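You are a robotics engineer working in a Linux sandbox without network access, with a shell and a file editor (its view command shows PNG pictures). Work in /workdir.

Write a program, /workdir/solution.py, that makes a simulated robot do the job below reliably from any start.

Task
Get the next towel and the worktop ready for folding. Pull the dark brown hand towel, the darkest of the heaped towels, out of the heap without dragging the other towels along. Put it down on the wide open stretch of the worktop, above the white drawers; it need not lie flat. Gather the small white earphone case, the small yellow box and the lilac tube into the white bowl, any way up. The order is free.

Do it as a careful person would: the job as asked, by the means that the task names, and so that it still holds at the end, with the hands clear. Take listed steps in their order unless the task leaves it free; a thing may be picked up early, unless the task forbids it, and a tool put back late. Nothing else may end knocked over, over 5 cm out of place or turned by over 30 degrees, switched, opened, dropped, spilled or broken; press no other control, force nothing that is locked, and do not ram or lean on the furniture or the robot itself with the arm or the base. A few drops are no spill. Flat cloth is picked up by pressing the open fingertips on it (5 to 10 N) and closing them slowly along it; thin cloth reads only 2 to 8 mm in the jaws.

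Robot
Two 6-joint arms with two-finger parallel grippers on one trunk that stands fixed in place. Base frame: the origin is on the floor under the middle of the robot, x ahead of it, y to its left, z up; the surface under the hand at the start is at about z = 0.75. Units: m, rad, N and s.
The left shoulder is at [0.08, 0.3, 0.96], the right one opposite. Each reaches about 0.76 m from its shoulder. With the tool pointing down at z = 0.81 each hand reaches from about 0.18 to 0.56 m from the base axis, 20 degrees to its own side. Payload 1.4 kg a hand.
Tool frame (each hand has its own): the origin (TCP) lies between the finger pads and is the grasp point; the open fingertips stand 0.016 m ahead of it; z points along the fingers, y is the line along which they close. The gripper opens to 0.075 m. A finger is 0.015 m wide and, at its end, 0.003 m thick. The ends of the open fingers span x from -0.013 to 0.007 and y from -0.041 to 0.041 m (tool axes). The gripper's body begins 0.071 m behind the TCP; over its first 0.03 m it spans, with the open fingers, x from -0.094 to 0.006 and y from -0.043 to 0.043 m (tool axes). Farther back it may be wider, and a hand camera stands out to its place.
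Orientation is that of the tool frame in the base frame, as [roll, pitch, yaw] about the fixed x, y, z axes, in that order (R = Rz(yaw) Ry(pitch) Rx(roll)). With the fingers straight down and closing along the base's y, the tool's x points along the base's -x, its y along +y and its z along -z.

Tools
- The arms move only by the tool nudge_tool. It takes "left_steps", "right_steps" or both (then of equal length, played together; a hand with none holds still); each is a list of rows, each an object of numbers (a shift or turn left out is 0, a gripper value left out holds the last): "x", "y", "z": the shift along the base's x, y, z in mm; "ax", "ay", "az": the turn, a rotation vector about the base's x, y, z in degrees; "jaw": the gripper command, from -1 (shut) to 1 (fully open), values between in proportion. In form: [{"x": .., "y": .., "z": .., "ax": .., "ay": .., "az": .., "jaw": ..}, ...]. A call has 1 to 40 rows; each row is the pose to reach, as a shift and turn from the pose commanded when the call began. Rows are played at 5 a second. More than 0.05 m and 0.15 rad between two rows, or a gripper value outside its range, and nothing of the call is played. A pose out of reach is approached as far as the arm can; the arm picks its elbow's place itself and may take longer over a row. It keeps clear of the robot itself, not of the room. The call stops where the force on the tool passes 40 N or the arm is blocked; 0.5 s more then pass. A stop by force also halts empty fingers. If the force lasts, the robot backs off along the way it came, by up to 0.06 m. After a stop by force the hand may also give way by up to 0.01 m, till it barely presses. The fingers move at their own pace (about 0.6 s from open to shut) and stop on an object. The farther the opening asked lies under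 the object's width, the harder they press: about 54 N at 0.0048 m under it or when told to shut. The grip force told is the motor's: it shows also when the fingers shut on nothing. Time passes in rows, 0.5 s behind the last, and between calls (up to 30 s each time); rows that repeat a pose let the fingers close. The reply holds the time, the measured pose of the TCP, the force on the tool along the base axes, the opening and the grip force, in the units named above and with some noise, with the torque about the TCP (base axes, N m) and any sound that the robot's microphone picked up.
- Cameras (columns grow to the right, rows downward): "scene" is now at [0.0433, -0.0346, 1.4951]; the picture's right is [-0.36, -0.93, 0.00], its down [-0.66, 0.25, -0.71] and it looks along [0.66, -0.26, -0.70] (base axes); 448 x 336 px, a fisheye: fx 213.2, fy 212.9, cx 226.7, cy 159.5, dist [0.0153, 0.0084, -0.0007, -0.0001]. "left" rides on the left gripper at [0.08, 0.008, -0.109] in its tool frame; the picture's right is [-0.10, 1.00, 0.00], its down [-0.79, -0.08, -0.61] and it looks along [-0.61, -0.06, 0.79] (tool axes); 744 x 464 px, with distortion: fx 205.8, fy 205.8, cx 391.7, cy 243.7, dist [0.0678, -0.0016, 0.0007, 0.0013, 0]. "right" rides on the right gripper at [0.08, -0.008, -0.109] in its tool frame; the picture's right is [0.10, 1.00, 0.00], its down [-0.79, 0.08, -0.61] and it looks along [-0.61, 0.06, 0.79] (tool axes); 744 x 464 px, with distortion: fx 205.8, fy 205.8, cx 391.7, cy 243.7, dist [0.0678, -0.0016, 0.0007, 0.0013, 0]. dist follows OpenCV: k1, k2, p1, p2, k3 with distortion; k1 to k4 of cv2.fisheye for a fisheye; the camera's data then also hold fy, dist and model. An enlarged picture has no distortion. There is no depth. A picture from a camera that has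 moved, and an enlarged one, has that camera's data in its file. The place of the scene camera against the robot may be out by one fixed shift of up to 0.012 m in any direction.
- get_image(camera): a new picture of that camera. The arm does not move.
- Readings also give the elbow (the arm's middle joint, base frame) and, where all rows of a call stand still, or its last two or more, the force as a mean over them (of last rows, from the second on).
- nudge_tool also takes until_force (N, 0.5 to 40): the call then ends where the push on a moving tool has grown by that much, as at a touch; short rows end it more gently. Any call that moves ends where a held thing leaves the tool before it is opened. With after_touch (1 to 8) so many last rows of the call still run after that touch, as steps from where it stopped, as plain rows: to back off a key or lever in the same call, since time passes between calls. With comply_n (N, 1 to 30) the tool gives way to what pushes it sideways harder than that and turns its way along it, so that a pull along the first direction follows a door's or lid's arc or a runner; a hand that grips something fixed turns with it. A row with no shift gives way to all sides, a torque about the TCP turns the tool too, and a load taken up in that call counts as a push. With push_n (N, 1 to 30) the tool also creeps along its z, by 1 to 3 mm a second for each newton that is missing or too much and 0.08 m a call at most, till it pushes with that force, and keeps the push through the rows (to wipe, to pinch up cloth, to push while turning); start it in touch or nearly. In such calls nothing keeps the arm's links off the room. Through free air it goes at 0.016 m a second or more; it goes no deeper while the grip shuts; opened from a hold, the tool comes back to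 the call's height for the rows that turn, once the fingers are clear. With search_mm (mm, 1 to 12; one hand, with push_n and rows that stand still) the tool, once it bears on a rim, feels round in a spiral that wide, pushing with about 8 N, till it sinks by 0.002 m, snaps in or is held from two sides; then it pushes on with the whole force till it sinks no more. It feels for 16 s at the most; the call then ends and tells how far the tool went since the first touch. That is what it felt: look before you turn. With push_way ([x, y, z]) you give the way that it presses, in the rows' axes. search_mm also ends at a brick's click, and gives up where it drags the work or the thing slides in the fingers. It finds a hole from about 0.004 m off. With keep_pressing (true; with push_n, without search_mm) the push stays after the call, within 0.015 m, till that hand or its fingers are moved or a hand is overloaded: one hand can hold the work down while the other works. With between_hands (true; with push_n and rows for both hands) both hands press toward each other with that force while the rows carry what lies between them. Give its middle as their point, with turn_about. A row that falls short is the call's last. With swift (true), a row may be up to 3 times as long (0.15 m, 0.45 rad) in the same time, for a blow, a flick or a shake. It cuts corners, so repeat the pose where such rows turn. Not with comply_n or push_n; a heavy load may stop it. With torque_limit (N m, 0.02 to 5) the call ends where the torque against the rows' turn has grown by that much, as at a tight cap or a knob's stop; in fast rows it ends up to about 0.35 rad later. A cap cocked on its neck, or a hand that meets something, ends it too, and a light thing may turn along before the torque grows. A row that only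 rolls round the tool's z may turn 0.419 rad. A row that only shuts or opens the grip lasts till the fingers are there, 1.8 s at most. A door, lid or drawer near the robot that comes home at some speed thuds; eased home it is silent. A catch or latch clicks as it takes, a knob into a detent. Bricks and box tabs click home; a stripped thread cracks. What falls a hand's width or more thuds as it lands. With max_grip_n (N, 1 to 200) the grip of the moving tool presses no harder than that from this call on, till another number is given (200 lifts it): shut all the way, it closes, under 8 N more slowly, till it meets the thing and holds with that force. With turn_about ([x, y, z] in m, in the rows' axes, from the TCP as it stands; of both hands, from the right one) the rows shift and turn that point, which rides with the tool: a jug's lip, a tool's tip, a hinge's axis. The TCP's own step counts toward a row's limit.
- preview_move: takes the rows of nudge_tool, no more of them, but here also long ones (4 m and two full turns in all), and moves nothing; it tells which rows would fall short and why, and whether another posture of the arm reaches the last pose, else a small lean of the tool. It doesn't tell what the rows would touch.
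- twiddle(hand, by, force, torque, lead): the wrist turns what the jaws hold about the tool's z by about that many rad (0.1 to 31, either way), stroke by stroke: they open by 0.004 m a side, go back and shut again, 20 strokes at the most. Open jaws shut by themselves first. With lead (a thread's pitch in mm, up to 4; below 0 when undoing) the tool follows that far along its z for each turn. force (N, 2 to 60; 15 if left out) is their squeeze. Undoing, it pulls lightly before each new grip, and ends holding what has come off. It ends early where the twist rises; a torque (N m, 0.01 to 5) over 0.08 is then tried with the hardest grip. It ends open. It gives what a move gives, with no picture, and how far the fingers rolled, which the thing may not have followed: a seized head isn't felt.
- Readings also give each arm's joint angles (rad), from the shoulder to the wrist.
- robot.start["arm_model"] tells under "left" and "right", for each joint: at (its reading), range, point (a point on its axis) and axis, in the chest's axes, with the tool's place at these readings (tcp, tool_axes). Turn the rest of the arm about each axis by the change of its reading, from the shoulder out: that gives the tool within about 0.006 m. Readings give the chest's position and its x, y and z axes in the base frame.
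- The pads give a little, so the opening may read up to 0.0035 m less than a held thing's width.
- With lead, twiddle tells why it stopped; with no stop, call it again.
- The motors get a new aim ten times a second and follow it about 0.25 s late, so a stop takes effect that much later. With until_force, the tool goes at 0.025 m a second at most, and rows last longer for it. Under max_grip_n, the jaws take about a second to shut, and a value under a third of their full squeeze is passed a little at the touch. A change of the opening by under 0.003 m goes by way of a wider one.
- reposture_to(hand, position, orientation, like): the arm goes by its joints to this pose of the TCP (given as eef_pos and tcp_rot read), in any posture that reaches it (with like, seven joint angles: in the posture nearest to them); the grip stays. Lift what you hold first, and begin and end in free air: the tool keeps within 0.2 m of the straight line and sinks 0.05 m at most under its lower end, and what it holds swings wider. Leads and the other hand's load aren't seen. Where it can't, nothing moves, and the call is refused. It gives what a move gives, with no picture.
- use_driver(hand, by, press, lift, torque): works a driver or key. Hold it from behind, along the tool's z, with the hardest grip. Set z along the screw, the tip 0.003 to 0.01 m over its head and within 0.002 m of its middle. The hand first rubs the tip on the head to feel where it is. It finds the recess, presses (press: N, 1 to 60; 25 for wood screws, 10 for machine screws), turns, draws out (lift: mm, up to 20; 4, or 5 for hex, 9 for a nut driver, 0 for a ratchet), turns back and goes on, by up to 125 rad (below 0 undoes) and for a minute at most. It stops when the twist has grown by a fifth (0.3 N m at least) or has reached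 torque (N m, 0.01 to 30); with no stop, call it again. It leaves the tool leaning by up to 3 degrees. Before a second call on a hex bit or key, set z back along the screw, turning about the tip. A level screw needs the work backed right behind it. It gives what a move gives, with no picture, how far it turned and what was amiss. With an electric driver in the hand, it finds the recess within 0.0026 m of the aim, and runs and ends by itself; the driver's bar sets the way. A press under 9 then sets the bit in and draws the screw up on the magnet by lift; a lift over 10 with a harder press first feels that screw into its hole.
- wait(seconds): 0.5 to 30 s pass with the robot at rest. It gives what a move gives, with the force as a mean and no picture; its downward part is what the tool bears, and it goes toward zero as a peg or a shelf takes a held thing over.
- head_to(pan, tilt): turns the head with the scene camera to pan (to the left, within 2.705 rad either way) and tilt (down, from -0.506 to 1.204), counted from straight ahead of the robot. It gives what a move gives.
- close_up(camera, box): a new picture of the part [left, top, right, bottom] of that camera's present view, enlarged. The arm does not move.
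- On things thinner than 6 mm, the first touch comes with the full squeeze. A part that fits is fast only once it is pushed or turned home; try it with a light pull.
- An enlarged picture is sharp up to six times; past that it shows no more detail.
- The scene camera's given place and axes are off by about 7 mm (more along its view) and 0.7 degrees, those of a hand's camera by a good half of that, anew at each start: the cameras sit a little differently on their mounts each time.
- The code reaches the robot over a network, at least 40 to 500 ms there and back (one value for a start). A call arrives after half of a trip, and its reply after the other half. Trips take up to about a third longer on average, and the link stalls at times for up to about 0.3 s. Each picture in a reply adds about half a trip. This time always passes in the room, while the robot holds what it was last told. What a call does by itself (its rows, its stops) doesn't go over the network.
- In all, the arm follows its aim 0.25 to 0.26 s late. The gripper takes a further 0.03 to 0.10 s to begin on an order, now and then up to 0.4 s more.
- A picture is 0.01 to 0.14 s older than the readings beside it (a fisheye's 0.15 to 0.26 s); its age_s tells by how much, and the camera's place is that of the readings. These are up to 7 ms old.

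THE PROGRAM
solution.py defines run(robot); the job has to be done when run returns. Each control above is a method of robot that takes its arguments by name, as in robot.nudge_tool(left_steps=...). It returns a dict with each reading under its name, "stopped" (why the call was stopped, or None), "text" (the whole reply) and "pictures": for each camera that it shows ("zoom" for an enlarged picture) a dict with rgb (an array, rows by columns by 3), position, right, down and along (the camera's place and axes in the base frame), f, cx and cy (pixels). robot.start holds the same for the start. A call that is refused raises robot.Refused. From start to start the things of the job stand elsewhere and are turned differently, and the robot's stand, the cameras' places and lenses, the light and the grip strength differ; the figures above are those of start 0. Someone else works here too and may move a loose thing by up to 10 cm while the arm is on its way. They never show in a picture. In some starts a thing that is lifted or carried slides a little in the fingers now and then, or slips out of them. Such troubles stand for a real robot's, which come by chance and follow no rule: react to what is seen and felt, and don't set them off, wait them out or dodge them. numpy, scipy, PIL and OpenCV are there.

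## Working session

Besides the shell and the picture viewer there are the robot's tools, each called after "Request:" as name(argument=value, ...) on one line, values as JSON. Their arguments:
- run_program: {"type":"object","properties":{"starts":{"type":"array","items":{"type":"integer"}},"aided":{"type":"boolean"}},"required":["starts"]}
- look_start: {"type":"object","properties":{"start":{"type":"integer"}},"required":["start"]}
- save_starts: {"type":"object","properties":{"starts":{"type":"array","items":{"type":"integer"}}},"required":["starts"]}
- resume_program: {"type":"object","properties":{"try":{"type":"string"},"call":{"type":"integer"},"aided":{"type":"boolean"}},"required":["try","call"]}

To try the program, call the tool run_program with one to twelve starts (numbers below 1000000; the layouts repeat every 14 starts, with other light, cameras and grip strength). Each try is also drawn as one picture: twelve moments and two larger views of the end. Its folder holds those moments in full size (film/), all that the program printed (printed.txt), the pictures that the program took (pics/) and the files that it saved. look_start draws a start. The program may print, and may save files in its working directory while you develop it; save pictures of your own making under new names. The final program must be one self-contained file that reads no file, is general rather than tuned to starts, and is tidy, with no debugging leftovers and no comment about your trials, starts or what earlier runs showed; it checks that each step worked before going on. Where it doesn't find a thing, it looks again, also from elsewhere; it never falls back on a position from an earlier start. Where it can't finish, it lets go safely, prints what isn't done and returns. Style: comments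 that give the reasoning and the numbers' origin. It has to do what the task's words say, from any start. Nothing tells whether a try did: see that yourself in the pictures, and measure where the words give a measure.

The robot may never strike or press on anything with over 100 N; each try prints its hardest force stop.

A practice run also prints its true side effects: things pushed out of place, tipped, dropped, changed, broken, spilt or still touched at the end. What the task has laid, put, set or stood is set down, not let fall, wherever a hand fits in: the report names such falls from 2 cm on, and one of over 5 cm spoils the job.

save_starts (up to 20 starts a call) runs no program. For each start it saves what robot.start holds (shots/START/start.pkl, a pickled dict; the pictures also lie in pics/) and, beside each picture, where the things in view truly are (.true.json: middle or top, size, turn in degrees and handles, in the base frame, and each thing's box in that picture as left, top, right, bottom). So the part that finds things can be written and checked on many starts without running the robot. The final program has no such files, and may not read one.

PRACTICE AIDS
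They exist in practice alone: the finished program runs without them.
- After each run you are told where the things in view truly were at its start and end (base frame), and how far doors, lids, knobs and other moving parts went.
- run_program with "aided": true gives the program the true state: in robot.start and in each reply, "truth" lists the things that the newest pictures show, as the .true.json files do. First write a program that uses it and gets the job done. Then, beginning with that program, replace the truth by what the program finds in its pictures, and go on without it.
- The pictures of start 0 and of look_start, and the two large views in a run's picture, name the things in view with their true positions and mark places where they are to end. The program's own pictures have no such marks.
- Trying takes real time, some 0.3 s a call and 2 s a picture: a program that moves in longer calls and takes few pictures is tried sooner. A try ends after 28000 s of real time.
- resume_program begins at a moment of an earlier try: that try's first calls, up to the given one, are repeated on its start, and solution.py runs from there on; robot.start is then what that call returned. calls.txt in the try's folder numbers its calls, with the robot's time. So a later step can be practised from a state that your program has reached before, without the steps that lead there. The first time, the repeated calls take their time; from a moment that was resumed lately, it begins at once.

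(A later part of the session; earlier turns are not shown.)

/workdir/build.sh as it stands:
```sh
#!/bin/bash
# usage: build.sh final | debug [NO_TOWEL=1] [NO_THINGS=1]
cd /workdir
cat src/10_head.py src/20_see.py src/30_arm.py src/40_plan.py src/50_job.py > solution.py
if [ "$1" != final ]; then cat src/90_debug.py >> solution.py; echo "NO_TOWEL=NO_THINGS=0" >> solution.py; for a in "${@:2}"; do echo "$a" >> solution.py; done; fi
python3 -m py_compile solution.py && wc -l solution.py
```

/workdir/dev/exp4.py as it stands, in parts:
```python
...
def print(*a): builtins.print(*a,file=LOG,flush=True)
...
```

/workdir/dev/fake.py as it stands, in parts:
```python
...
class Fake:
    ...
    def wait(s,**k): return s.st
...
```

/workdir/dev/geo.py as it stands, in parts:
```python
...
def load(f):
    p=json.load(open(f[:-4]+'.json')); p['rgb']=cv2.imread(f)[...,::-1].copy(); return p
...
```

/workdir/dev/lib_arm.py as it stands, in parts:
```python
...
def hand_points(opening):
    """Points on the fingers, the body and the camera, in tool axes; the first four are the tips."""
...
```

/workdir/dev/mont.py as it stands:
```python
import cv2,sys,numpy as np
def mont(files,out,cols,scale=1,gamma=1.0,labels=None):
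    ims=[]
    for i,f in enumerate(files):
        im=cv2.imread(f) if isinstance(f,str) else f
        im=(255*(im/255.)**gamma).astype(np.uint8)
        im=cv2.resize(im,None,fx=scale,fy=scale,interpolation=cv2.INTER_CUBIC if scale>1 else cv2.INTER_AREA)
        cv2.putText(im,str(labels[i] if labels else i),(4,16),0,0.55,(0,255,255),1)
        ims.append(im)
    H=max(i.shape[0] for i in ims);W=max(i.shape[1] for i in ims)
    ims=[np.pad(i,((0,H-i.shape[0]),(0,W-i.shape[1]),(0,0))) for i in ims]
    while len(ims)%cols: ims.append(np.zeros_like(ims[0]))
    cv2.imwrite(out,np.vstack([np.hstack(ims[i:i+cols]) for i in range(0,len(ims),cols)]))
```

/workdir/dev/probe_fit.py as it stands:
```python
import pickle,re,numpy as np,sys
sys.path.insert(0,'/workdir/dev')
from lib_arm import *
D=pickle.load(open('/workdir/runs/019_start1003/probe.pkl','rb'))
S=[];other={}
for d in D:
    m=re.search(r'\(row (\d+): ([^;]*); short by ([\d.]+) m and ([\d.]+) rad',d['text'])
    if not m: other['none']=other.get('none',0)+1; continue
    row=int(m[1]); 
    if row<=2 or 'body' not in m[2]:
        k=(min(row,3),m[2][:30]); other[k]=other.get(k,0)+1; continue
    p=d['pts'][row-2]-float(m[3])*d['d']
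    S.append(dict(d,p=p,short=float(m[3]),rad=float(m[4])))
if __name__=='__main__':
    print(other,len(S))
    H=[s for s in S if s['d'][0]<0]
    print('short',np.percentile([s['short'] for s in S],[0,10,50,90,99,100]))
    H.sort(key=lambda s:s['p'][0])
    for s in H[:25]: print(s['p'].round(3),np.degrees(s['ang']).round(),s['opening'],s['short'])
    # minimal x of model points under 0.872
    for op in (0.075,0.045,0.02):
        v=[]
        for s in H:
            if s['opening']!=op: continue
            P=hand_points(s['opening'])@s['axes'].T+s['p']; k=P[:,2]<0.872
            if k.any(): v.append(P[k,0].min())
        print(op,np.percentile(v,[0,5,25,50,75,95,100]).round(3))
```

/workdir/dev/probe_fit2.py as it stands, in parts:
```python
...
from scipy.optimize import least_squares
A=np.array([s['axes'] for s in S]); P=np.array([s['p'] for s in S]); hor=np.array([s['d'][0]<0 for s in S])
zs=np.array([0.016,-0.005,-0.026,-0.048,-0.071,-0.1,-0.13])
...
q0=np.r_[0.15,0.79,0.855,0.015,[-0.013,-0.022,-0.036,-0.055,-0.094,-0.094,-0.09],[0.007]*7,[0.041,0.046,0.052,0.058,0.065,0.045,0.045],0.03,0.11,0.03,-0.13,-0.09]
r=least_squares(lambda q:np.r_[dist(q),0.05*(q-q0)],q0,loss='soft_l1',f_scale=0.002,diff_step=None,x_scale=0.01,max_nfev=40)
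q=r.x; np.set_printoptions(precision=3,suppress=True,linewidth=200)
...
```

```bash
cd /workdir && sed -i 's/^A=np.array/S=[s for s in S if s["p"][1]>-0.15]\nA=np.array/; s/0.05\*(q-q0)\]/0.1*(q-q0)]/' dev/probe_fit2.py && time python3 dev/probe_fit2.py; python3 - <<'E'
import sys; sys.path.insert(0,'/workdir/dev')
from probe_fit import *
V=[s for s in S if s['d'][2]<0 and s['p'][1]>-0.15]
for s in sorted(V,key=lambda s:s['p'][0])[:40]:
    W=hand_points(0.075)@s['axes'].T+s['p']; i=W[:,2].argmin(); print(s['p'].round(3),W[i].round(3),np.degrees(s['ang']).round())
E
```

```text
[ 0.182  0.773  0.878 -0.02 ]
[-0.007 -0.028 -0.038 -0.091 -0.094 -0.099 -0.067]
[0.007 0.009 0.008 0.008 0.006 0.001 0.013]
[ 0.043  0.044  0.051  0.063  0.064 -0.006  0.039]
[ 0.036  0.1    0.004 -0.133 -0.106]
[-0.017 -0.01  -0.004 -0.001  0.     0.001  0.005  0.015  0.022]
0.022 [ 0.287 -0.059  0.768] [ 91. -43. -30.] True
0.02 [ 0.189 -0.136  0.888] [ 2. 10. 44.] True
0.017 [ 0.301 -0.043  0.768] [124. -53.  -5.] True
-0.017 [ 0.147 -0.07   0.852] [-86. -23. -41.] True
0.016 [ 0.287 -0.023  0.768] [ 76. -39. -45.] True
0.016 [ 0.273 -0.129  0.768] [ 87. -41. -29.] True
0.015 [ 0.298 -0.045  0.768] [ 81. -11. -46.] True
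0.015 [ 0.19  -0.098  0.886] [30. 50.  6.] True
0.015 [ 0.241 -0.145  0.768] [-55.  19. -10.] True
0.014 [ 0.295 -0.08   0.768] [155. -59.  31.] True
-0.012 [ 0.234 -0.069  0.768] [ 65. -14. -35.] True
-0.012 [ 0.156 -0.125  0.855] [78. 18. 32.] False
0.011 [0.145 0.009 0.893] [159. -29.  -9.] True
0.011 [ 0.279 -0.118  0.768] [-52.  10.  18.] True
-0.011 [ 0.134 -0.019  0.868] [88. 24. 15.] False
-0.01 [ 0.265 -0.112  0.815] [ 96. -38. -32.] True
-0.01 [0.153 0.008 0.855] [25. 16. 38.] True
0.01 [ 0.288 -0.1    0.768] [137. -48.  11.] True
-0.01 [ 0.164 -0.005  0.851] [16. 23. 41.] False
-0.01 [ 0.242 -0.027  0.768] [ 72. -15. -34.] True
0.01 [ 0.256 -0.134  0.768] [ 93. -55. -17.] True
-0.01 [0.134 0.022 0.87 ] [66. 38. 25.] True
-0.01 [ 0.15  -0.117  0.859] [-78. -10. -26.] False
0.01 [0.274 0.026 0.768] [-27.  22. -23.] True
0.009 [0.269 0.03  0.768] [-25.  17. -24.] True
[ 0.101 -0.001  0.881] [ 0.087 -0.038  0.86 ] [164.  28.  -5.]
[ 0.101 -0.099  0.912] [ 0.175 -0.201  0.863] [ -4. -29.  49.]
[ 0.101 -0.009  0.897] [ 0.088 -0.03   0.861] [166.  23. -35.]
[0.104 0.02  0.89 ] [0.13  0.038 0.86 ] [91. 42. 31.]
[ 0.105 -0.009  0.886] [ 0.119 -0.042  0.858] [ 10. -10.  15.]
[0.107 0.034 0.887] [0.134 0.012 0.86 ] [35. 34. 19.]
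[ 0.108 -0.024  0.887] [0.09  0.007 0.861] [ 35.  22. -14.]
[ 0.109 -0.13   0.882] [ 0.11  -0.169  0.86 ] [ 4. 13.  7.]
[ 0.109 -0.126  0.882] [ 0.106 -0.166  0.859] [-18. -12.   7.]
[0.111 0.038 0.904] [0.22  0.015 0.829] [-72. -55. -46.]
[ 0.111 -0.105  0.892] [ 0.129 -0.13   0.859] [ 34. -21.  24.]
[ 0.112 -0.14   0.885] [ 0.116 -0.104  0.859] [ -7.  13. -13.]
[ 0.113 -0.076  0.88 ] [ 0.144 -0.1    0.86 ] [48. 31.  4.]
[ 0.113 -0.025  0.892] [0.105 0.004 0.86 ] [ 39.  32. -29.]
[ 0.113 -0.04   0.877] [ 0.103 -0.08   0.858] [178. -13.  -1.]
[ 0.114 -0.047  0.888] [ 0.083 -0.032  0.861] [ 52.   2. -17.]
[ 0.114 -0.008  0.886] [ 0.135 -0.039  0.859] [19. -7. 14.]
[ 0.115 -0.083  0.9  ] [ 0.121 -0.099  0.858] [  6. -11.  46.]
[0.115 0.012 0.895] [ 0.11  -0.014  0.859] [-23. -12.  30.]
[ 0.116 -0.045  0.881] [ 0.078 -0.041  0.859] [75.  2. -8.]
[0.116 0.024 0.89 ] [0.096 0.049 0.86 ] [ 40.  14. -20.]
[0.119 0.004 0.885] [0.14  0.033 0.859] [146.  13.  13.]
[0.122 0.029 0.9  ] [0.133 0.018 0.857] [ 50. -20.  47.]
[0.124 0.013 0.884] [ 0.14  -0.122  0.858] [123.  48. -21.]
[ 0.124 -0.081  0.906] [ 0.224 -0.135  0.833] [ 30. -49.  50.]
[ 0.125 -0.033  0.879] [ 0.092 -0.057  0.861] [124.  18.  -1.]
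[ 0.125 -0.086  0.895] [ 0.139 -0.108  0.86 ] [20. 20. 32.]
[ 0.128 -0.096  0.893] [ 0.119 -0.124  0.858] [166. -19. -26.]
[0.131 0.034 0.887] [0.111 0.006 0.859] [173.  43. -25.]
[ 0.132 -0.057  0.887] [ 0.149 -0.088  0.86 ] [11. 37. 19.]
[ 0.133 -0.021  0.884] [0.159 0.006 0.86 ] [128.  30.  11.]
[ 0.134 -0.034  0.88 ] [ 0.141 -0.073  0.858] [  1. -18.   4.]
[ 0.134 -0.019  0.868] [ 0.169 -0.016  0.841] [88. 24. 15.]
[0.134 0.008 0.886] [0.099 0.019 0.86 ] [ 89.  -5. -14.]
[ 0.135 -0.033  0.876] [ 0.175 -0.026  0.857] [ 86. -11.   1.]
[ 0.135 -0.056  0.881] [ 0.156 -0.089  0.86 ] [25. 32.  7.]
[ 0.136 -0.046  0.882] [ 0.122 -0.011  0.859] [ 45.  47. -16.]
[0.136 0.038 0.892] [0.147 0.011 0.859] [12. 21. 26.]
[ 0.136 -0.103  0.883] [ 0.103 -0.12   0.86 ] [114.  12.  -9.]
[0.137 0.005 0.879] [ 0.105 -0.019  0.86 ] [123.  14.  -2.]
real	0m12.387s
user	0m10.772s
sys	0m3.097s
```

```bash
cd /workdir && cat > dev/probe_fit3.py <<'E'
import sys; sys.path.insert(0,'/workdir/dev')
from probe_fit import *
np.set_printoptions(precision=3,suppress=True,linewidth=200)
A=np.array([s['axes'] for s in S]); P=np.array([s['p'] for s in S]); hor=np.array([s['d'][0]<0 for s in S]); ang=np.degrees([s['ang'] for s in S])
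# fingertips as the foremost point
tips=hand_points(0.075)[:4]@A.transpose(0,2,1)+P[:,None]
allp=hand_points(0.075)@A.transpose(0,2,1)+P[:,None]
for i in np.flatnonzero(hor&(P[:,1]>-0.2)):
    j=allp[i,:,0].argmin()
    if j<4 and allp[i,j,2]<0.87: print(allp[i,j],ang[i].round(), 'tool z',A[i,:,2])
E
python3 dev/probe_fit3.py | sort -k3 -n | awk '{print}' | python3 -c "
import sys,re
L=[l.strip() for l in sys.stdin]
L.sort(key=lambda l: float(re.findall(r'-?\d+\.\d*',l)[2]))
print(len(L)); print('\n'.join(L[::2]))"
```

```text
107
[0.105 0.003 0.753] [ -8. -59.  47.] tool z [-0.477  0.807 -0.348]
[ 0.114 -0.079  0.755] [  3. -54.  25.] tool z [-0.758  0.383 -0.528]
[ 0.13  -0.14   0.756] [ -2. -45. -11.] tool z [-0.699 -0.165 -0.696]
[ 0.128 -0.173  0.758] [ -7. -48.  10.] tool z [-0.701  0.264 -0.663]
[ 0.127 -0.033  0.759] [-17. -54.  14.] tool z [-0.685  0.46  -0.565]
[ 0.149 -0.137  0.761] [-45. -41.  -1.] tool z [-0.486  0.449 -0.75 ]
[ 0.124 -0.074  0.762] [-19. -57.  10.] tool z [-0.732  0.425 -0.532]
[0.153 0.002 0.763] [-54. -43.  -3.] tool z [-0.448  0.512 -0.733]
[ 0.163 -0.036  0.765] [69. 31. 29.] tool z [-0.292  0.585 -0.757]
[ 0.148 -0.162  0.766] [ 50. -45.   9.] tool z [-0.562 -0.434 -0.704]
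[ 0.14  -0.101  0.766] [-38. -52.  -6.] tool z [-0.685  0.402 -0.608]
[ 0.161 -0.009  0.767] [83. -6. 20.] tool z [-0.347 -0.054 -0.936]
[ 0.146 -0.124  0.768] [-30. -47.   5.] tool z [-0.588  0.44  -0.679]
[ 0.148 -0.148  0.769] [-37. -34. -16.] tool z [-0.596  0.105 -0.796]
[ 0.15  -0.109  0.769] [-60. -41. -15.] tool z [-0.543  0.424 -0.724]
[ 0.158 -0.166  0.77 ] [78. -5. 24.] tool z [-0.41   0.002 -0.912]
[ 0.149 -0.198  0.771] [-43. -33. -21.] tool z [-0.615  0.091 -0.783]
[ 0.163 -0.09   0.771] [94. 13. 22.] tool z [-0.381  0.19  -0.905]
[ 0.156 -0.174  0.773] [-94. -38. -44.] tool z [-0.659  0.492 -0.569]
[ 0.148 -0.091  0.773] [ 35. -37.  23.] tool z [-0.679  0.01  -0.734]
[ 0.165 -0.053  0.773] [100.  14.  24.] tool z [-0.435  0.155 -0.887]
[ 0.151 -0.032  0.773] [-41. -29. -24.] tool z [-0.594 -0.022 -0.804]
[ 0.157 -0.067  0.774] [ 77. -18.  27.] tool z [-0.512 -0.168 -0.842]
[0.159 0.013 0.774] [65. 23. 34.] tool z [-0.371  0.53  -0.762]
[ 0.159 -0.074  0.775] [123.  49.  15.] tool z [-0.611  0.48  -0.629]
[ 0.156 -0.011  0.775] [-93. -37. -48.] tool z [-0.717  0.446 -0.536]
[ 0.157 -0.189  0.776] [ 81. -18.  30.] tool z [-0.536 -0.194 -0.822]
[ 0.155 -0.023  0.776] [-59. -16. -29.] tool z [-0.544 -0.052 -0.838]
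[ 0.148 -0.146  0.777] [-77. -56. -30.] tool z [-0.641  0.593 -0.488]
[ 0.161 -0.003  0.777] [69. -7. 18.] tool z [-0.329  0.005 -0.944]
[ 0.146 -0.083  0.778] [-57. -48. -30.] tool z [-0.774  0.271 -0.573]
[ 0.162 -0.027  0.778] [116.  26.  28.] tool z [-0.595  0.133 -0.792]
[ 0.158 -0.111  0.779] [99. 48. 23.] tool z [-0.495  0.618 -0.611]
[ 0.158 -0.185  0.78 ] [-76.   7. -39.] tool z [-0.586 -0.242 -0.773]
[ 0.157 -0.123  0.78 ] [101.  26.  30.] tool z [-0.567  0.282 -0.774]
[ 0.156 -0.162  0.781] [83.  3. 40.] tool z [-0.634  0.111 -0.765]
[ 0.155 -0.033  0.781] [64. -0. 45.] tool z [-0.64   0.303 -0.706]
[ 0.156 -0.182  0.783] [-89. -20. -39.] tool z [-0.635  0.258 -0.728]
[ 0.154 -0.153  0.783] [-84. -42. -40.] tool z [-0.687  0.447 -0.573]
[ 0.155 -0.019  0.783] [-79. -36. -40.] tool z [-0.715  0.316 -0.623]
[ 0.155 -0.108  0.784] [ 48. -31.  41.] tool z [-0.753  0.152 -0.64 ]
[ 0.163 -0.153  0.786] [-99. -36. -48.] tool z [-0.666  0.506 -0.549]
[ 0.158 -0.082  0.786] [ 41. -20.  44.] tool z [-0.642  0.36  -0.677]
[ 0.158 -0.22   0.787] [-57. -19. -46.] tool z [-0.724 -0.194 -0.662]
[ 0.162 -0.062  0.79 ] [ 79. -16.  30.] tool z [-0.537 -0.137 -0.832]
[ 0.164 -0.007  0.801] [-14. -48.  26.] tool z [-0.542  0.593 -0.596]
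[ 0.164 -0.128  0.802] [ 70. -12.  33.] tool z [-0.567  0.012 -0.823]
[ 0.165 -0.127  0.805] [-83. -39. -41.] tool z [-0.71   0.389 -0.587]
[ 0.163 -0.139  0.82 ] [80. 47. 38.] tool z [-0.501  0.68  -0.536]
[ 0.164 -0.232  0.829] [-27. -35. -19.] tool z [-0.623 -0.044 -0.781]
[ 0.164 -0.091  0.836] [86. 45. 34.] tool z [-0.515  0.623 -0.589]
[ 0.164 -0.174  0.841] [-90. -36. -39.] tool z [-0.625  0.462 -0.629]
[ 0.163 -0.042  0.85 ] [70. 40. 49.] tool z [-0.564  0.656 -0.502]
[ 0.106 -0.073  0.868] [-86. -23. -41.] tool z [-0.679  0.238 -0.694]
```

```bash
cd /workdir && cat runs/015_start1007/printed.txt; grep -n "wait\|head_to\|close_up" runs/015_start1007/calls.txt | tr '\n' ';'; tail -1 runs/015_start1007/calls.txt; ls runs/015_start1007/pics | grep png | tr '\n' ' '; ./build.sh debug NO_THINGS=1
```

```text
brown towel: the right arm fell short
brown towel: the right arm fell short
Done.
5:5 6.7 s head_to;6:6 6.8 s close_up;92:92 110.5 s head_to;93:93 110.5 s close_up;94:94 115.6 s head_to;95:95 115.7 s close_up;96:96 117.2 s head_to;132:132 154.3 s head_to;133:133 154.4 s close_up;134:134 155.7 s head_to;135:135 155.7 s close_up;139:139 159.7 s wait;143:143 163.2 s head_to;144:144 163.2 s close_up;145:145 164.5 s head_to;146:146 164.6 s close_up;186:186 209.9 s wait;194:194 222.3 s head_to;195:195 222.4 s close_up;195 222.4 s close_up
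000_left.png 000_right.png 000_scene.png 007_zoom.png 015_left.png 018_left.png 021_left.png 029_left.png 037_left.png 044_right.png 048_right.png 053_right.png 057_right.png 060_right.png 063_right.png 070_right.png 078_right.png 083_right.png 086_right.png 089_right.png 096_right.png 104_right.png 111_zoom.png 114_zoom.png 116_scene.png 120_right.png 123_right.png 156_zoom.png 159_zoom.png 168_zoom.png 171_zoom.png 175_right.png 178_right.png 182_right.png 185_right.png 188_right.png 192_right.png 225_zoom.png 1289 solution.py
```

View /workdir/runs/015_start1007/film.png

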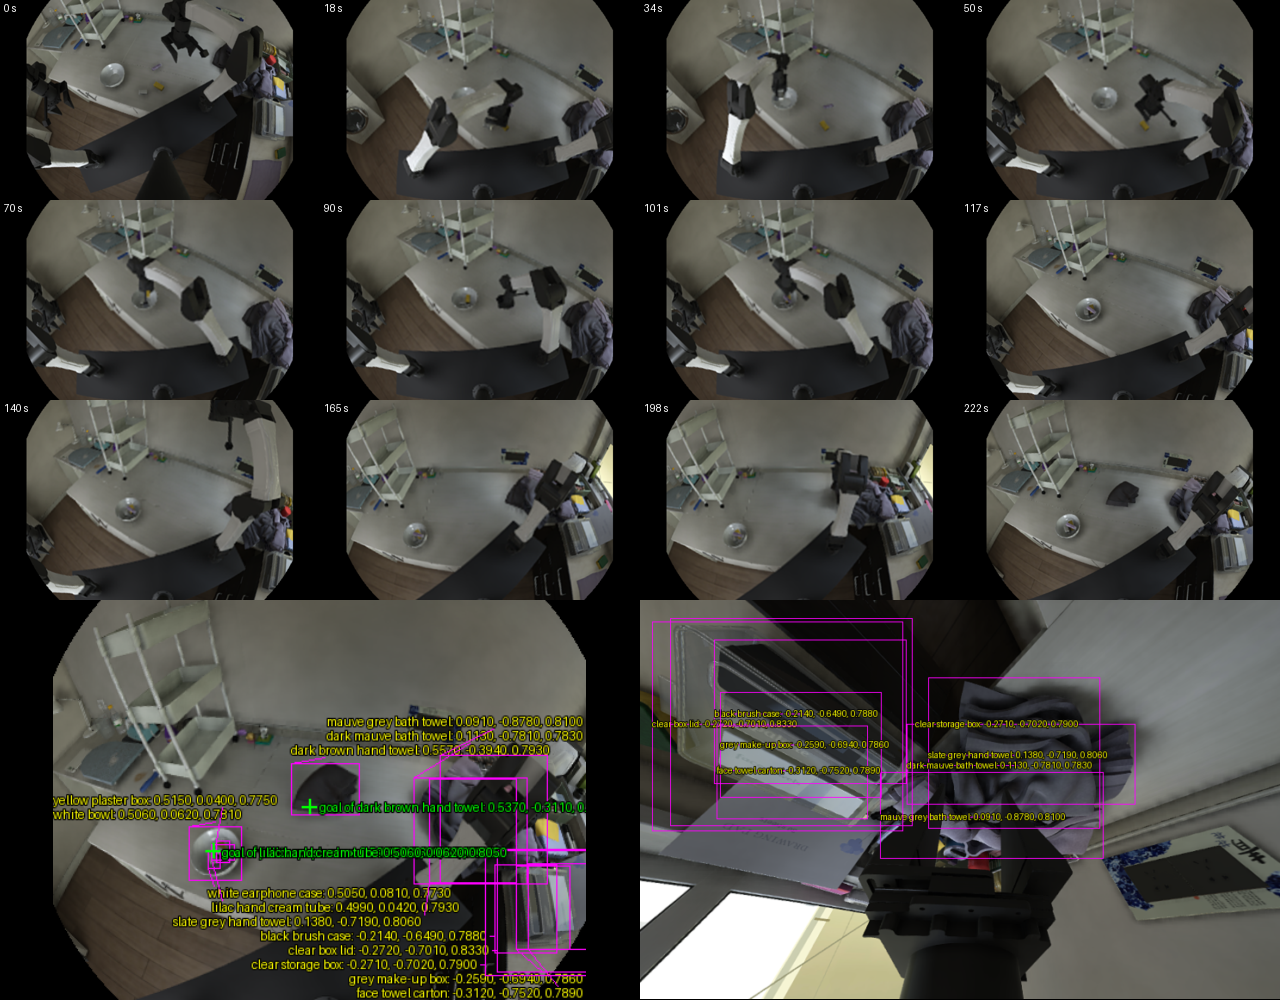

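```bash
cd /workdir && sed -n '92,195p' runs/015_start1007/calls.txt | grep -v preview | tr '\n' ';'; python3 - <<'E'
import sys; sys.path.insert(0,'dev')
from mont import mont
d='runs/015_start1007/pics/'
fs=['114_zoom','120_right','123_right','156_zoom','159_zoom','171_zoom','175_right','178_right','182_right','185_right','188_right','192_right']
mont([d+f+'.png' for f in fs],'view/a.png',3,0.75,0.7,fs)
E
```

```text
92 110.5 s head_to;93 110.5 s close_up;94 115.6 s head_to;95 115.7 s close_up;96 117.2 s head_to;97 117.2 s get_image;98 118.5 s nudge_tool;100 120.8 s nudge_tool;101 120.8 s get_image;103 122.0 s nudge_tool;104 122.1 s get_image;106 124.8 s nudge_tool;107 126.7 s nudge_tool;108 127.8 s nudge_tool;110 129.1 s nudge_tool;112 130.6 s nudge_tool;114 132.1 s nudge_tool;116 133.5 s nudge_tool;118 135.2 s nudge_tool;120 136.9 s nudge_tool;122 139.7 s nudge_tool;124 144.4 s nudge_tool;126 145.9 s nudge_tool;127 147.7 s nudge_tool;129 149.6 s nudge_tool;131 153.0 s nudge_tool;132 154.3 s head_to;133 154.4 s close_up;134 155.7 s head_to;135 155.7 s close_up;136 156.8 s nudge_tool;138 158.1 s nudge_tool;139 159.7 s wait;140 160.7 s nudge_tool;142 161.9 s nudge_tool;143 163.2 s head_to;144 163.2 s close_up;145 164.5 s head_to;146 164.6 s close_up;147 166.8 s nudge_tool;149 169.7 s nudge_tool;150 169.8 s get_image;152 170.9 s nudge_tool;153 171.0 s get_image;155 174.6 s nudge_tool;156 174.7 s get_image;158 178.2 s nudge_tool;159 178.3 s get_image;161 181.8 s nudge_tool;162 181.9 s get_image;164 185.4 s nudge_tool;165 185.5 s get_image;167 190.2 s nudge_tool;168 191.1 s nudge_tool;169 193.8 s nudge_tool;171 195.1 s nudge_tool;173 197.9 s nudge_tool;175 199.4 s nudge_tool;177 200.9 s nudge_tool;179 202.6 s nudge_tool;181 204.2 s nudge_tool;183 207.0 s nudge_tool;185 208.3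 s nudge_tool;186 209.9 s wait;188 213.8 s nudge_tool;189 215.6 s nudge_tool;191 217.5 s nudge_tool;193 221.1 s nudge_tool;194 222.3 s head_to;195 222.4 s close_up;
```

View /workdir/view/a.png

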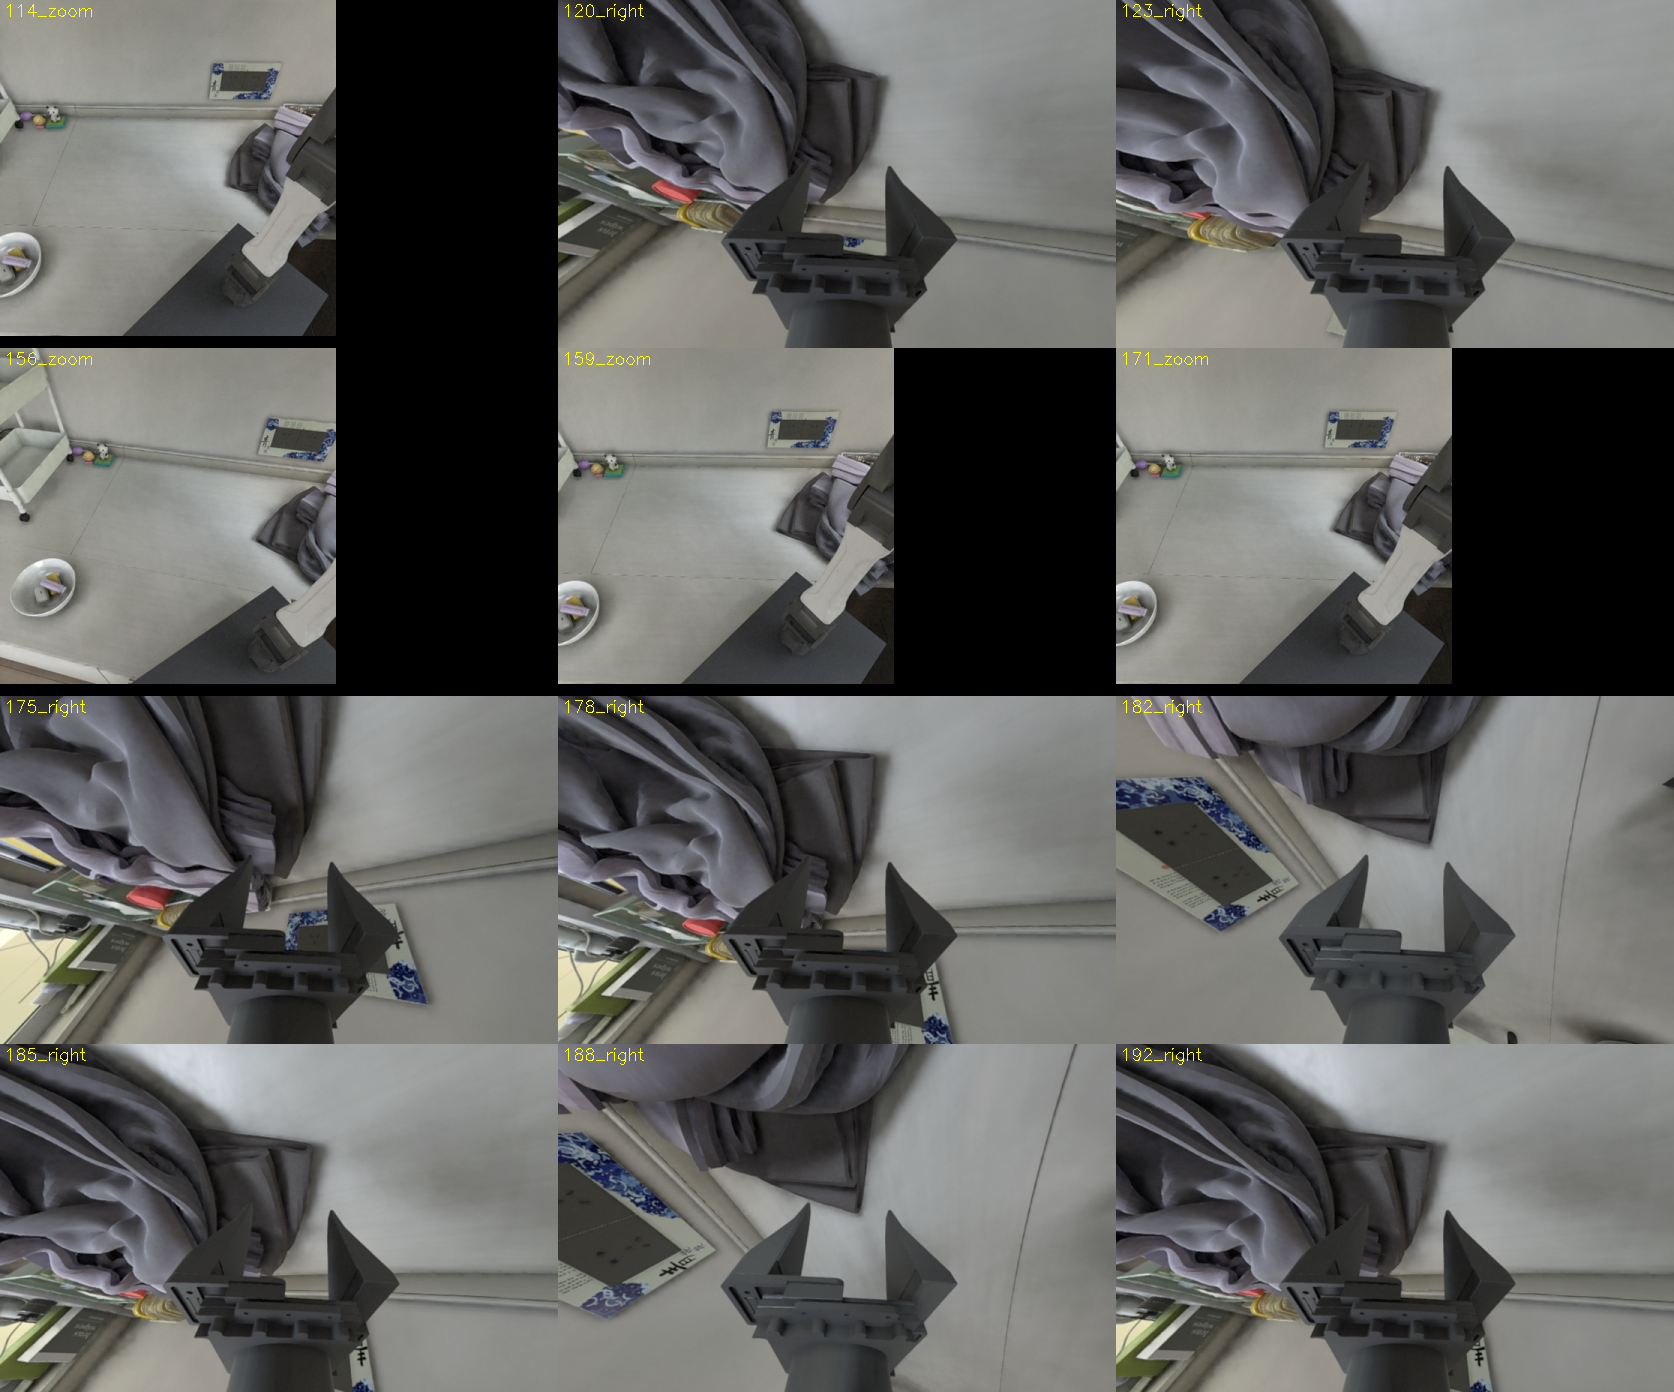

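Request:
resume_program(try="015_start1007", call=91, aided=true)

```text
start 1007: the program ran to its end; ended at 166 s after 50 calls; force stops 0; side effects: none; picture: runs/020_start1007/film.png
truly, at the start (base frame, m): dark brown hand towel middle [0.274, -0.77, 0.763], its own corners [[0.238, -0.922, 0.753], [0.107, -0.651, 0.754], [0.108, -0.721, 0.754], [0.205, -0.925, 0.759]], 27% lying open; folding top top [0.537, -0.311, 0.75], turned -135.0 degrees; white earphone case middle [0.319, -0.066, 0.763], turned 61.0 degrees; white bowl middle [0.506, 0.062, 0.781], turned 68.0 degrees; yellow plaster box middle [0.308, -0.165, 0.763], turned 118.0 degrees; lilac hand cream tube middle [0.442, -0.22, 0.758], turned 7.0 degrees; top white drawer unit drawer middle [0.318, -0.275, 0.639], slid to 0.0 (shut 0.0, open 0.475)
truly, at the end (base frame, m): dark brown hand towel middle [0.603, -0.396, 0.781], its own corners [[0.677, -0.451, 0.754], [0.593, -0.293, 0.754], [0.567, -0.378, 0.753], [0.721, -0.449, 0.754]], 20% lying open; folding top top [0.537, -0.311, 0.75], turned -135.0 degrees; white earphone case middle [0.505, 0.081, 0.773], turned 176.0 degrees; white bowl middle [0.506, 0.062, 0.781], turned 69.0 degrees; yellow plaster box middle [0.515, 0.04, 0.775], turned 88.0 degrees; lilac hand cream tube middle [0.499, 0.042, 0.793], turned -52.0 degrees; slate grey hand towel middle [0.142, -0.725, 0.804], its own corners [[0.291, -0.783, 0.816], [0.014, -0.576, 0.734], [-0.055, -0.705, 0.819], [0.167, -0.939, 0.753]], 26% lying open; dark mauve bath towel middle [0.116, -0.789, 0.783], its own corners [[0.372, -0.761, 0.754], [-0.107, -0.792, 0.753], [-0.093, -0.699, 0.808], [0.337, -0.711, 0.828]], 12% lying open; black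 brush case middle [-0.214, -0.649, 0.788], turned -135.0 degrees; mauve grey bath towel middle [0.089, -0.883, 0.815], its own corners [[0.338, -0.822, 0.754], [-0.13, -0.743, 0.811], [-0.147, -0.826, 0.814], [0.343, -0.843, 0.829]], 13% lying open; clear box lid middle [-0.272, -0.701, 0.833], turned to -0.0 degrees (shut 0.0, open 100.0); grey make-up box middle [-0.259, -0.694, 0.786], turned -135.0 degrees; clear storage box middle [-0.271, -0.702, 0.79], turned -135.0 degrees; face towel carton middle [-0.312, -0.752, 0.789], turned -135.0 degrees; black lipstick middle [-0.007, -1.006, 0.825], turned -35.0 degrees
truly, parts that move: top white drawer unit drawer slides from 0 (shut) to 475 (open) mm: 0 at the start, 0 to 0 on the way, 0 at the end; clear box lid turns from 0 (shut) to 100 (open) degrees: -0 at the start, -0 to -0 on the way, -0 at the end; second white drawer unit drawer slides from 0 (shut) to 475 (open) mm: -0 at the start, -0 to -0 on the way, -0 at the end; trolley wheel turns from 0 (shut) to 360 (open) degrees: 0 at the start, 0 to 0 on the way, 0 at the end; right white cupboard door turns from 0 (shut) to 108 (open) degrees: 0 at the start, 0 to 0 on the way, 0 at the end; third white drawer unit drawer slides from 0 (shut) to 475 (open) mm: 0 at the start, 0 to 0 on the way, 0 at the end; left arm of the rose gold glasses turns from 0 (shut) to 90 (open) degrees: 0.5 at the start, 0.5 to 0.8 on the way, 0.8 at the end; right arm of the rose gold glasses turns from 0 (shut) to 90 (open) degrees: -0 at the start, -0 to -0 on the way, -0 at the end
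Not done: the white earphone case is not in the bowl; the yellow box is not in the bowl; the lilac tube is not in the bowl
```

```bash
cd /workdir && cut -c1-230 runs/020_start1007/log.txt | grep -v "find_thing"; python3 - <<'E'
import sys,json; sys.path.insert(0,'dev'); sys.path.insert(0,'.')
import numpy as np
from geo import load
import final_v1 as S
d='runs/015_start1007/pics/'
for f in ['120_right','123_right','175_right','178_right','182_right','185_right','188_right','192_right']:
    p=load(d+f+'.png'); print(f,np.round(p['position'],3),np.round(p['along'],2))
E
ls runs/015_start1007/film
```

```text
[   0.0 r  149]       TRUTH dark brown hand towel [0.274, -0.77, 0.763] yaw None tilt None
[   0.0 r  149]       TRUTH white earphone case [0.505, 0.081, 0.773] yaw 176.0 tilt 10
[   0.0 r  149]       TRUTH white bowl [0.506, 0.062, 0.781] yaw 69.0 tilt 0
[   0.0 r  149]       TRUTH yellow plaster box [0.515, 0.04, 0.775] yaw 88.0 tilt 9
[   0.0 r  149]       TRUTH lilac hand cream tube [0.499, 0.042, 0.793] yaw -52.0 tilt 9
[   0.0 r  149]       TRUTH slate grey hand towel [0.136, -0.734, 0.816] yaw None tilt None
[   0.0 r  149]       TRUTH dark mauve bath towel [0.105, -0.804, 0.792] yaw None tilt None
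[   0.0 r  149]       TRUTH mauve grey bath towel [0.081, -0.887, 0.827] yaw None tilt None
[   0.0 r  149]       TRUTH face towel carton [-0.312, -0.752, 0.789] yaw -135.0 tilt 0
[ 110.3 r  150] #2 right 1 rows at [ 0.036 -0.599  1.02 ] w 0.0304 g 0.0 F [-0.1, -4.0, 2.2]  
[ 111.2 r  151] #4 left 1 rows at [0.237 0.449 1.021] w 0.0408 g 0.1 F [2.6, 2.5, 1.7]  
[ 112.2 r  153] #5 head_to {'pan': -0.1, 'tilt': 0.95}
[ 112.2 r  154] #6 close_up {'camera': 'scene', 'box': [117, 50, 337, 270]}
[ 112.2 r  156] find_bowl pic [0.35 0.  ] 0.500 -> ([0.504 0.054], 0.750, [-0.    -0.001], 0.935)
[ 117.7 r  162] #7 head_to {'pan': 0.55, 'tilt': 0.95}
[ 117.7 r  164] #8 close_up {'camera': 'scene', 'box': [117, 50, 337, 270]}
[ 122.0 r  170] #9 head_to {'pan': -0.75, 'tilt': 0.95}
[ 122.0 r  171] #10 close_up {'camera': 'scene', 'box': [117, 50, 337, 270]}
[ 125.3 r  176] #11 head_to {'pan': -0.75, 'tilt': 0.85}
[ 125.3 r  177] #12 close_up {'camera': 'scene', 'box': [117, 50, 337, 270]}
[ 125.3 r  177] find_hem pic [ 0.402 -0.375] 0.400 -> ([ 0.295 -0.647], 2.133, 3.450)
[ 126.9 r  179] #13 head_to {'pan': -0.3, 'tilt': 0.9}
[ 126.9 r  180] #14 get_image {'camera': 'scene'}
[ 126.9 r  180] choose_spot  right -> [ 0.585 -0.37 ]
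[ 128.3 r  181] #15 right 1 rows at [ 0.036 -0.598  1.02 ] w 0.0748 g 0.1 F [0.1, -1.8, 0.1]  
[ 130.5 r  184] #17 right 8 rows at [ 0.304 -0.599  0.927] w 0.0748 g 0.2 F [-3.3, 1.7, 1.6]  
[ 130.5 r  185] #18 get_image {'camera': 'right'}
[ 130.5 r  185] find_hem pic [ 0.295 -0.647] 0.080 -> ([ 0.31  -0.628], 2.154, 3.461)
[ 131.7 r  187] #20 right 2 rows at [ 0.315 -0.604  0.853] w 0.0748 g 0.1 F [0.2, -0.8, 2.8]  
[ 131.7 r  188] #21 get_image {'camera': 'right'}
[ 131.7 r  188] find_hem pic [ 0.31  -0.628] 0.050 -> ([ 0.314 -0.631], 2.181, 3.477)
[ 134.5 r  207] #23 right 10 rows at [ 0.316 -0.632  0.774] w 0.0748 g 0.0 F [-0.5, 1.8, 10.1]  
[ 137.2 r  261] #24 right 3 rows at [ 0.308 -0.64   0.773] w 0.0356 g 0.4 F [-2.8, 3.6, 10.8]  
[ 139.3 r  315] #25 right 3 rows at [ 0.305 -0.644  0.776] w 0.0128 g 55.0 F [-1.0, 0.4, 11.4]  
[ 140.6 r  351] #27 right 3 rows at [ 0.305 -0.633  0.803] w 0.0124 g 53.2 F [-3.2, 1.5, -2.7]  
[ 140.6 r  351]       TRUTH dark brown hand towel [0.276, -0.767, 0.767] yaw None tilt None
[ 142.1 r  404] #29 right 4 rows at [ 0.303 -0.635  0.881] w 0.0124 g 52.5 F [-0.3, -0.7, -4.1]  
[ 142.1 r  404]       TRUTH dark brown hand towel [0.286, -0.752, 0.791] yaw None tilt None
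[ 142.1 r  404]       TRUTH slate grey hand towel [0.138, -0.731, 0.817] yaw None tilt None
[ 142.1 r  404]       TRUTH dark mauve bath towel [0.109, -0.8, 0.793] yaw None tilt None
[ 142.1 r  404]       TRUTH mauve grey bath towel [0.085, -0.885, 0.825] yaw None tilt None
[ 143.7 r  475] #31 right 4 rows at [ 0.305 -0.632  0.969] w 0.0124 g 52.6 F [-4.4, 3.5, -6.7]  
[ 143.7 r  475]       TRUTH dark brown hand towel [0.306, -0.712, 0.837] yaw None tilt None
[ 143.7 r  475]       TRUTH slate grey hand towel [0.133, -0.73, 0.815] yaw None tilt None
[ 143.7 r  475]       TRUTH dark mauve bath towel [0.11, -0.792, 0.795] yaw None tilt None
[ 143.7 r  475]       TRUTH mauve grey bath towel [0.089, -0.883, 0.816] yaw None tilt None
[ 145.1 r  540] #33 right 4 rows at [ 0.307 -0.631  1.061] w 0.0124 g 52.3 F [0.1, 0.3, -3.1]  
[ 145.1 r  541]       TRUTH dark brown hand towel [0.33, -0.673, 0.918] yaw None tilt None
[ 145.1 r  541]       TRUTH slate grey hand towel [0.141, -0.726, 0.806] yaw None tilt None
[ 145.1 r  541]       TRUTH dark mauve bath towel [0.114, -0.79, 0.786] yaw None tilt None
[ 146.9 r  607] #35 right 5 rows at [ 0.308 -0.628  1.167] w 0.0124 g 51.6 F [3.0, -4.8, 2.9]  
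[ 146.9 r  607]       TRUTH dark brown hand towel [0.333, -0.67, 1.036] yaw None tilt None
[ 148.6 r  629] #37 right 5 rows at [ 0.311 -0.631  1.286] w 0.0124 g 52.1 F [2.6, -3.4, 5.2]  
[ 148.6 r  629]       TRUTH dark brown hand towel [0.334, -0.677, 1.174] yaw None tilt None
[ 151.4 r  648] #39 right 11 rows at [ 0.471 -0.361  1.289] w 0.0124 g 51.5 F [0.9, -2.1, 0.5]  
[ 151.4 r  648]       TRUTH dark brown hand towel [0.512, -0.372, 1.175] yaw None tilt None
[ 151.4 r  650]       TRUTH dark brown hand towel [0.51, -0.375, 1.175] yaw None tilt None
[ 156.1 r  680] #41 right 20 rows at [ 0.569 -0.371  0.881] w 0.012 g 50.9 F [-9.8, 1.9, -2.4]  
[ 156.1 r  680]       TRUTH dark brown hand towel [0.62, -0.398, 0.792] yaw None tilt None
[ 157.6 r  694] #43 right 4 rows at [ 0.535 -0.365  0.807] w 0.012 g 51.0 F [8.1, -1.4, 4.5]  
[ 157.6 r  694]       TRUTH dark brown hand towel [0.609, -0.397, 0.779] yaw None tilt None
[ 158.8 r  705] #44 right 1 rows at [ 0.52  -0.363  0.799] w 0.0504 g 0.1 F [-0.3, -0.4, 2.1]  
[ 158.8 r  705]       TRUTH dark brown hand towel [0.606, -0.396, 0.78] yaw None tilt None
[ 160.6 r  716] #46 right 6 rows at [ 0.444 -0.351  0.938] w 0.0504 g 0.0 F [0.0, -0.4, -4.1]  
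[ 160.6 r  716]       TRUTH dark brown hand towel [0.603, -0.396, 0.781] yaw None tilt None
[ 164.1 r  722] #48 right 14 rows at [ 0.037 -0.598  1.01 ] w 0.0504 g 0.0 F [0.4, -1.7, -1.5]  
[ 164.1 r  722]       TRUTH dark mauve bath towel [0.116, -0.789, 0.783] yaw None tilt None
[ 165.4 r  723] #49 head_to {'pan': np.float64(-0.5639591415062627), 'tilt': 0.85}
[ 165.4 r  724] #50 close_up {'camera': 'scene', 'box': [117, 50, 337, 270]}
[ 165.4 r  724] towel_lies_at  [ 0.585 -0.37 ] -> True
120_right [ 0.266 -0.512  1.01 ] [ 0.33 -0.69 -0.65]
123_right [ 0.272 -0.516  0.944] [ 0.36 -0.67 -0.64]
175_right [ 0.338 -0.593  1.012] [ 0.15 -0.77 -0.62]
178_right [ 0.338 -0.539  1.011] [ 0.16 -0.73 -0.67]
182_right [ 0.188 -0.554  1.012] [ 0.69 -0.03 -0.72]
185_right [ 0.305 -0.498  0.949] [ 0.2  -0.72 -0.67]
188_right [ 0.182 -0.558  0.947] [ 0.7  -0.03 -0.72]
192_right [ 0.303 -0.5    0.949] [ 0.2  -0.72 -0.66]
00_0s.png
01_18s.png
02_34s.png
03_50s.png
04_70s.png
05_90s.png
06_101s.png
07_117s.png
08_140s.png
09_165s.png
10_198s.png
11_222s.png
```

```bash
cd /workdir && cat > solution.py <<'E'
def run(robot):
    s = robot.start
    print({k: s[k] for k in s if k.startswith("right") or k in ("stopped", "time_s")})
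    print(s["text"][:400])
    r = robot.wait(seconds=0.5)
    print({k: r[k] for k in r if k.startswith("right") or k in ("stopped", "time_s")})
E
```

```text
(no output)
```

Request:
resume_program(try="015_start1007", call=107)

```text
start 1007: the program ran to its end; ended at 128 s after 1 calls; force stops 0; side effects: hand towel dark is still touched; picture: runs/021_start1007/film.png
truly, at the start (base frame, m): dark brown hand towel middle [0.274, -0.77, 0.763], its own corners [[0.238, -0.922, 0.753], [0.107, -0.651, 0.754], [0.108, -0.721, 0.754], [0.205, -0.925, 0.759]], 27% lying open; folding top top [0.537, -0.311, 0.75], turned -135.0 degrees; white earphone case middle [0.319, -0.066, 0.763], turned 61.0 degrees; white bowl middle [0.506, 0.062, 0.781], turned 68.0 degrees; yellow plaster box middle [0.308, -0.165, 0.763], turned 118.0 degrees; lilac hand cream tube middle [0.442, -0.22, 0.758], turned 7.0 degrees; top white drawer unit drawer middle [0.318, -0.275, 0.639], slid to 0.0 (shut 0.0, open 0.475)
truly, at the end (base frame, m): dark brown hand towel middle [0.275, -0.77, 0.763], its own corners [[0.238, -0.922, 0.753], [0.109, -0.651, 0.753], [0.11, -0.717, 0.754], [0.205, -0.925, 0.759]], 27% lying open; folding top top [0.537, -0.311, 0.75], turned -135.0 degrees; white earphone case middle [0.505, 0.081, 0.773], turned 176.0 degrees; white bowl middle [0.506, 0.062, 0.781], turned 69.0 degrees; yellow plaster box middle [0.515, 0.04, 0.775], turned 88.0 degrees; lilac hand cream tube middle [0.499, 0.042, 0.793], turned -52.0 degrees; slate grey hand towel middle [0.137, -0.735, 0.816], its own corners [[0.277, -0.812, 0.838], [0.016, -0.576, 0.735], [-0.055, -0.704, 0.819], [0.158, -0.957, 0.753]], 26% lying open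; dark mauve bath towel middle [0.105, -0.804, 0.792], its own corners [[0.322, -0.845, 0.778], [-0.107, -0.792, 0.753], [-0.092, -0.698, 0.808], [0.329, -0.74, 0.849]], 11% lying open; mauve grey bath towel middle [0.081, -0.887, 0.827], its own corners [[0.337, -0.876, 0.808], [-0.129, -0.742, 0.81], [-0.151, -0.824, 0.808], [0.325, -0.841, 0.881]], 13% lying open; white slotted basket middle [0.283, -1.027, 0.792], turned -137.0 degrees; top white drawer unit drawer middle [0.318, -0.275, 0.639], slid to 0.0 (shut 0.0, open 0.475); black glasses middle [0.301, -1.044, 0.809], turned -137.0 degrees
truly, parts that move: top white drawer unit drawer slides from 0 (shut) to 475 (open) mm: 0 at the start, 0 to 0 on the way, 0 at the end; clear box lid turns from 0 (shut) to 100 (open) degrees: -0 at the start, -0 to -0 on the way, -0 at the end; left arm of the rose gold glasses turns from 0 (shut) to 90 (open) degrees: 0.5 at the start, 0.5 to 0.6 on the way, 0.6 at the end; second white drawer unit drawer slides from 0 (shut) to 475 (open) mm: -0 at the start, -0 to -0 on the way, -0 at the end
{'stopped': None, 'time_s': 126.7, 'right_eef_pos': [0.3102, -0.6409, 0.7739], 'right_tcp_rot': [-2.896, 0.227, 2.181], 'right_ft_force': [-3.5, 1.7, 11.1], 'right_mean force': [-1.0, 1.52, 8.4], 'right_ft_torque': [-0.03, 0.01, -0.06], 'right_width': 0.0376, 'right_finger_force': 0.6, 'right_joint angles': [-0.845, 0.775, 0.0, 1.6, 0.569, 1.841, 0.115], 'right_elbow': [0.196, -0.4531, 1.149], "right joints allow a turn about the tool's z of": [1.92, -2.269]}
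time_s: 126.7
left_eef_pos: [0.2368, 0.4505, 1.0192]
left_tcp_rot: [3.135, 0.047, -2.442]
left_ft_force: [0.7, -0.2, -0.2]
left_mean force: [1.04, 0.32, 0.35]
left_ft_torque: [0.02, 0.04, 0.03]
left_width: 0.0408
left_finger_force: 0.0
left_joint angles: [-0.7, -0.016, 0.0, 1.679, 1.433, 1.578, 0.0]
left_elbow: [0.072, 0.3098, 1.224]
right_eef_pos: [0.3102, -0.6409, 0.7739]
right_tcp_rot: [-2.896,
{'stopped': None, 'time_s': 127.8, 'right_eef_pos': [0.3097, -0.6419, 0.7745], 'right_tcp_rot': [-2.894, 0.227, 2.181], 'right_ft_force': [-0.7, -0.2, 8.3], 'right_mean force': [-0.78, 0.87, 8.01], 'right_ft_torque': [-0.09, 0.16, 0.01], 'right_width': 0.0356, 'right_finger_force': 1.4, 'right_joint angles': [-0.846, 0.775, 0.0, 1.599, 0.571, 1.843, 0.115], 'right_elbow': [0.196, -0.4531, 1.149]}
```

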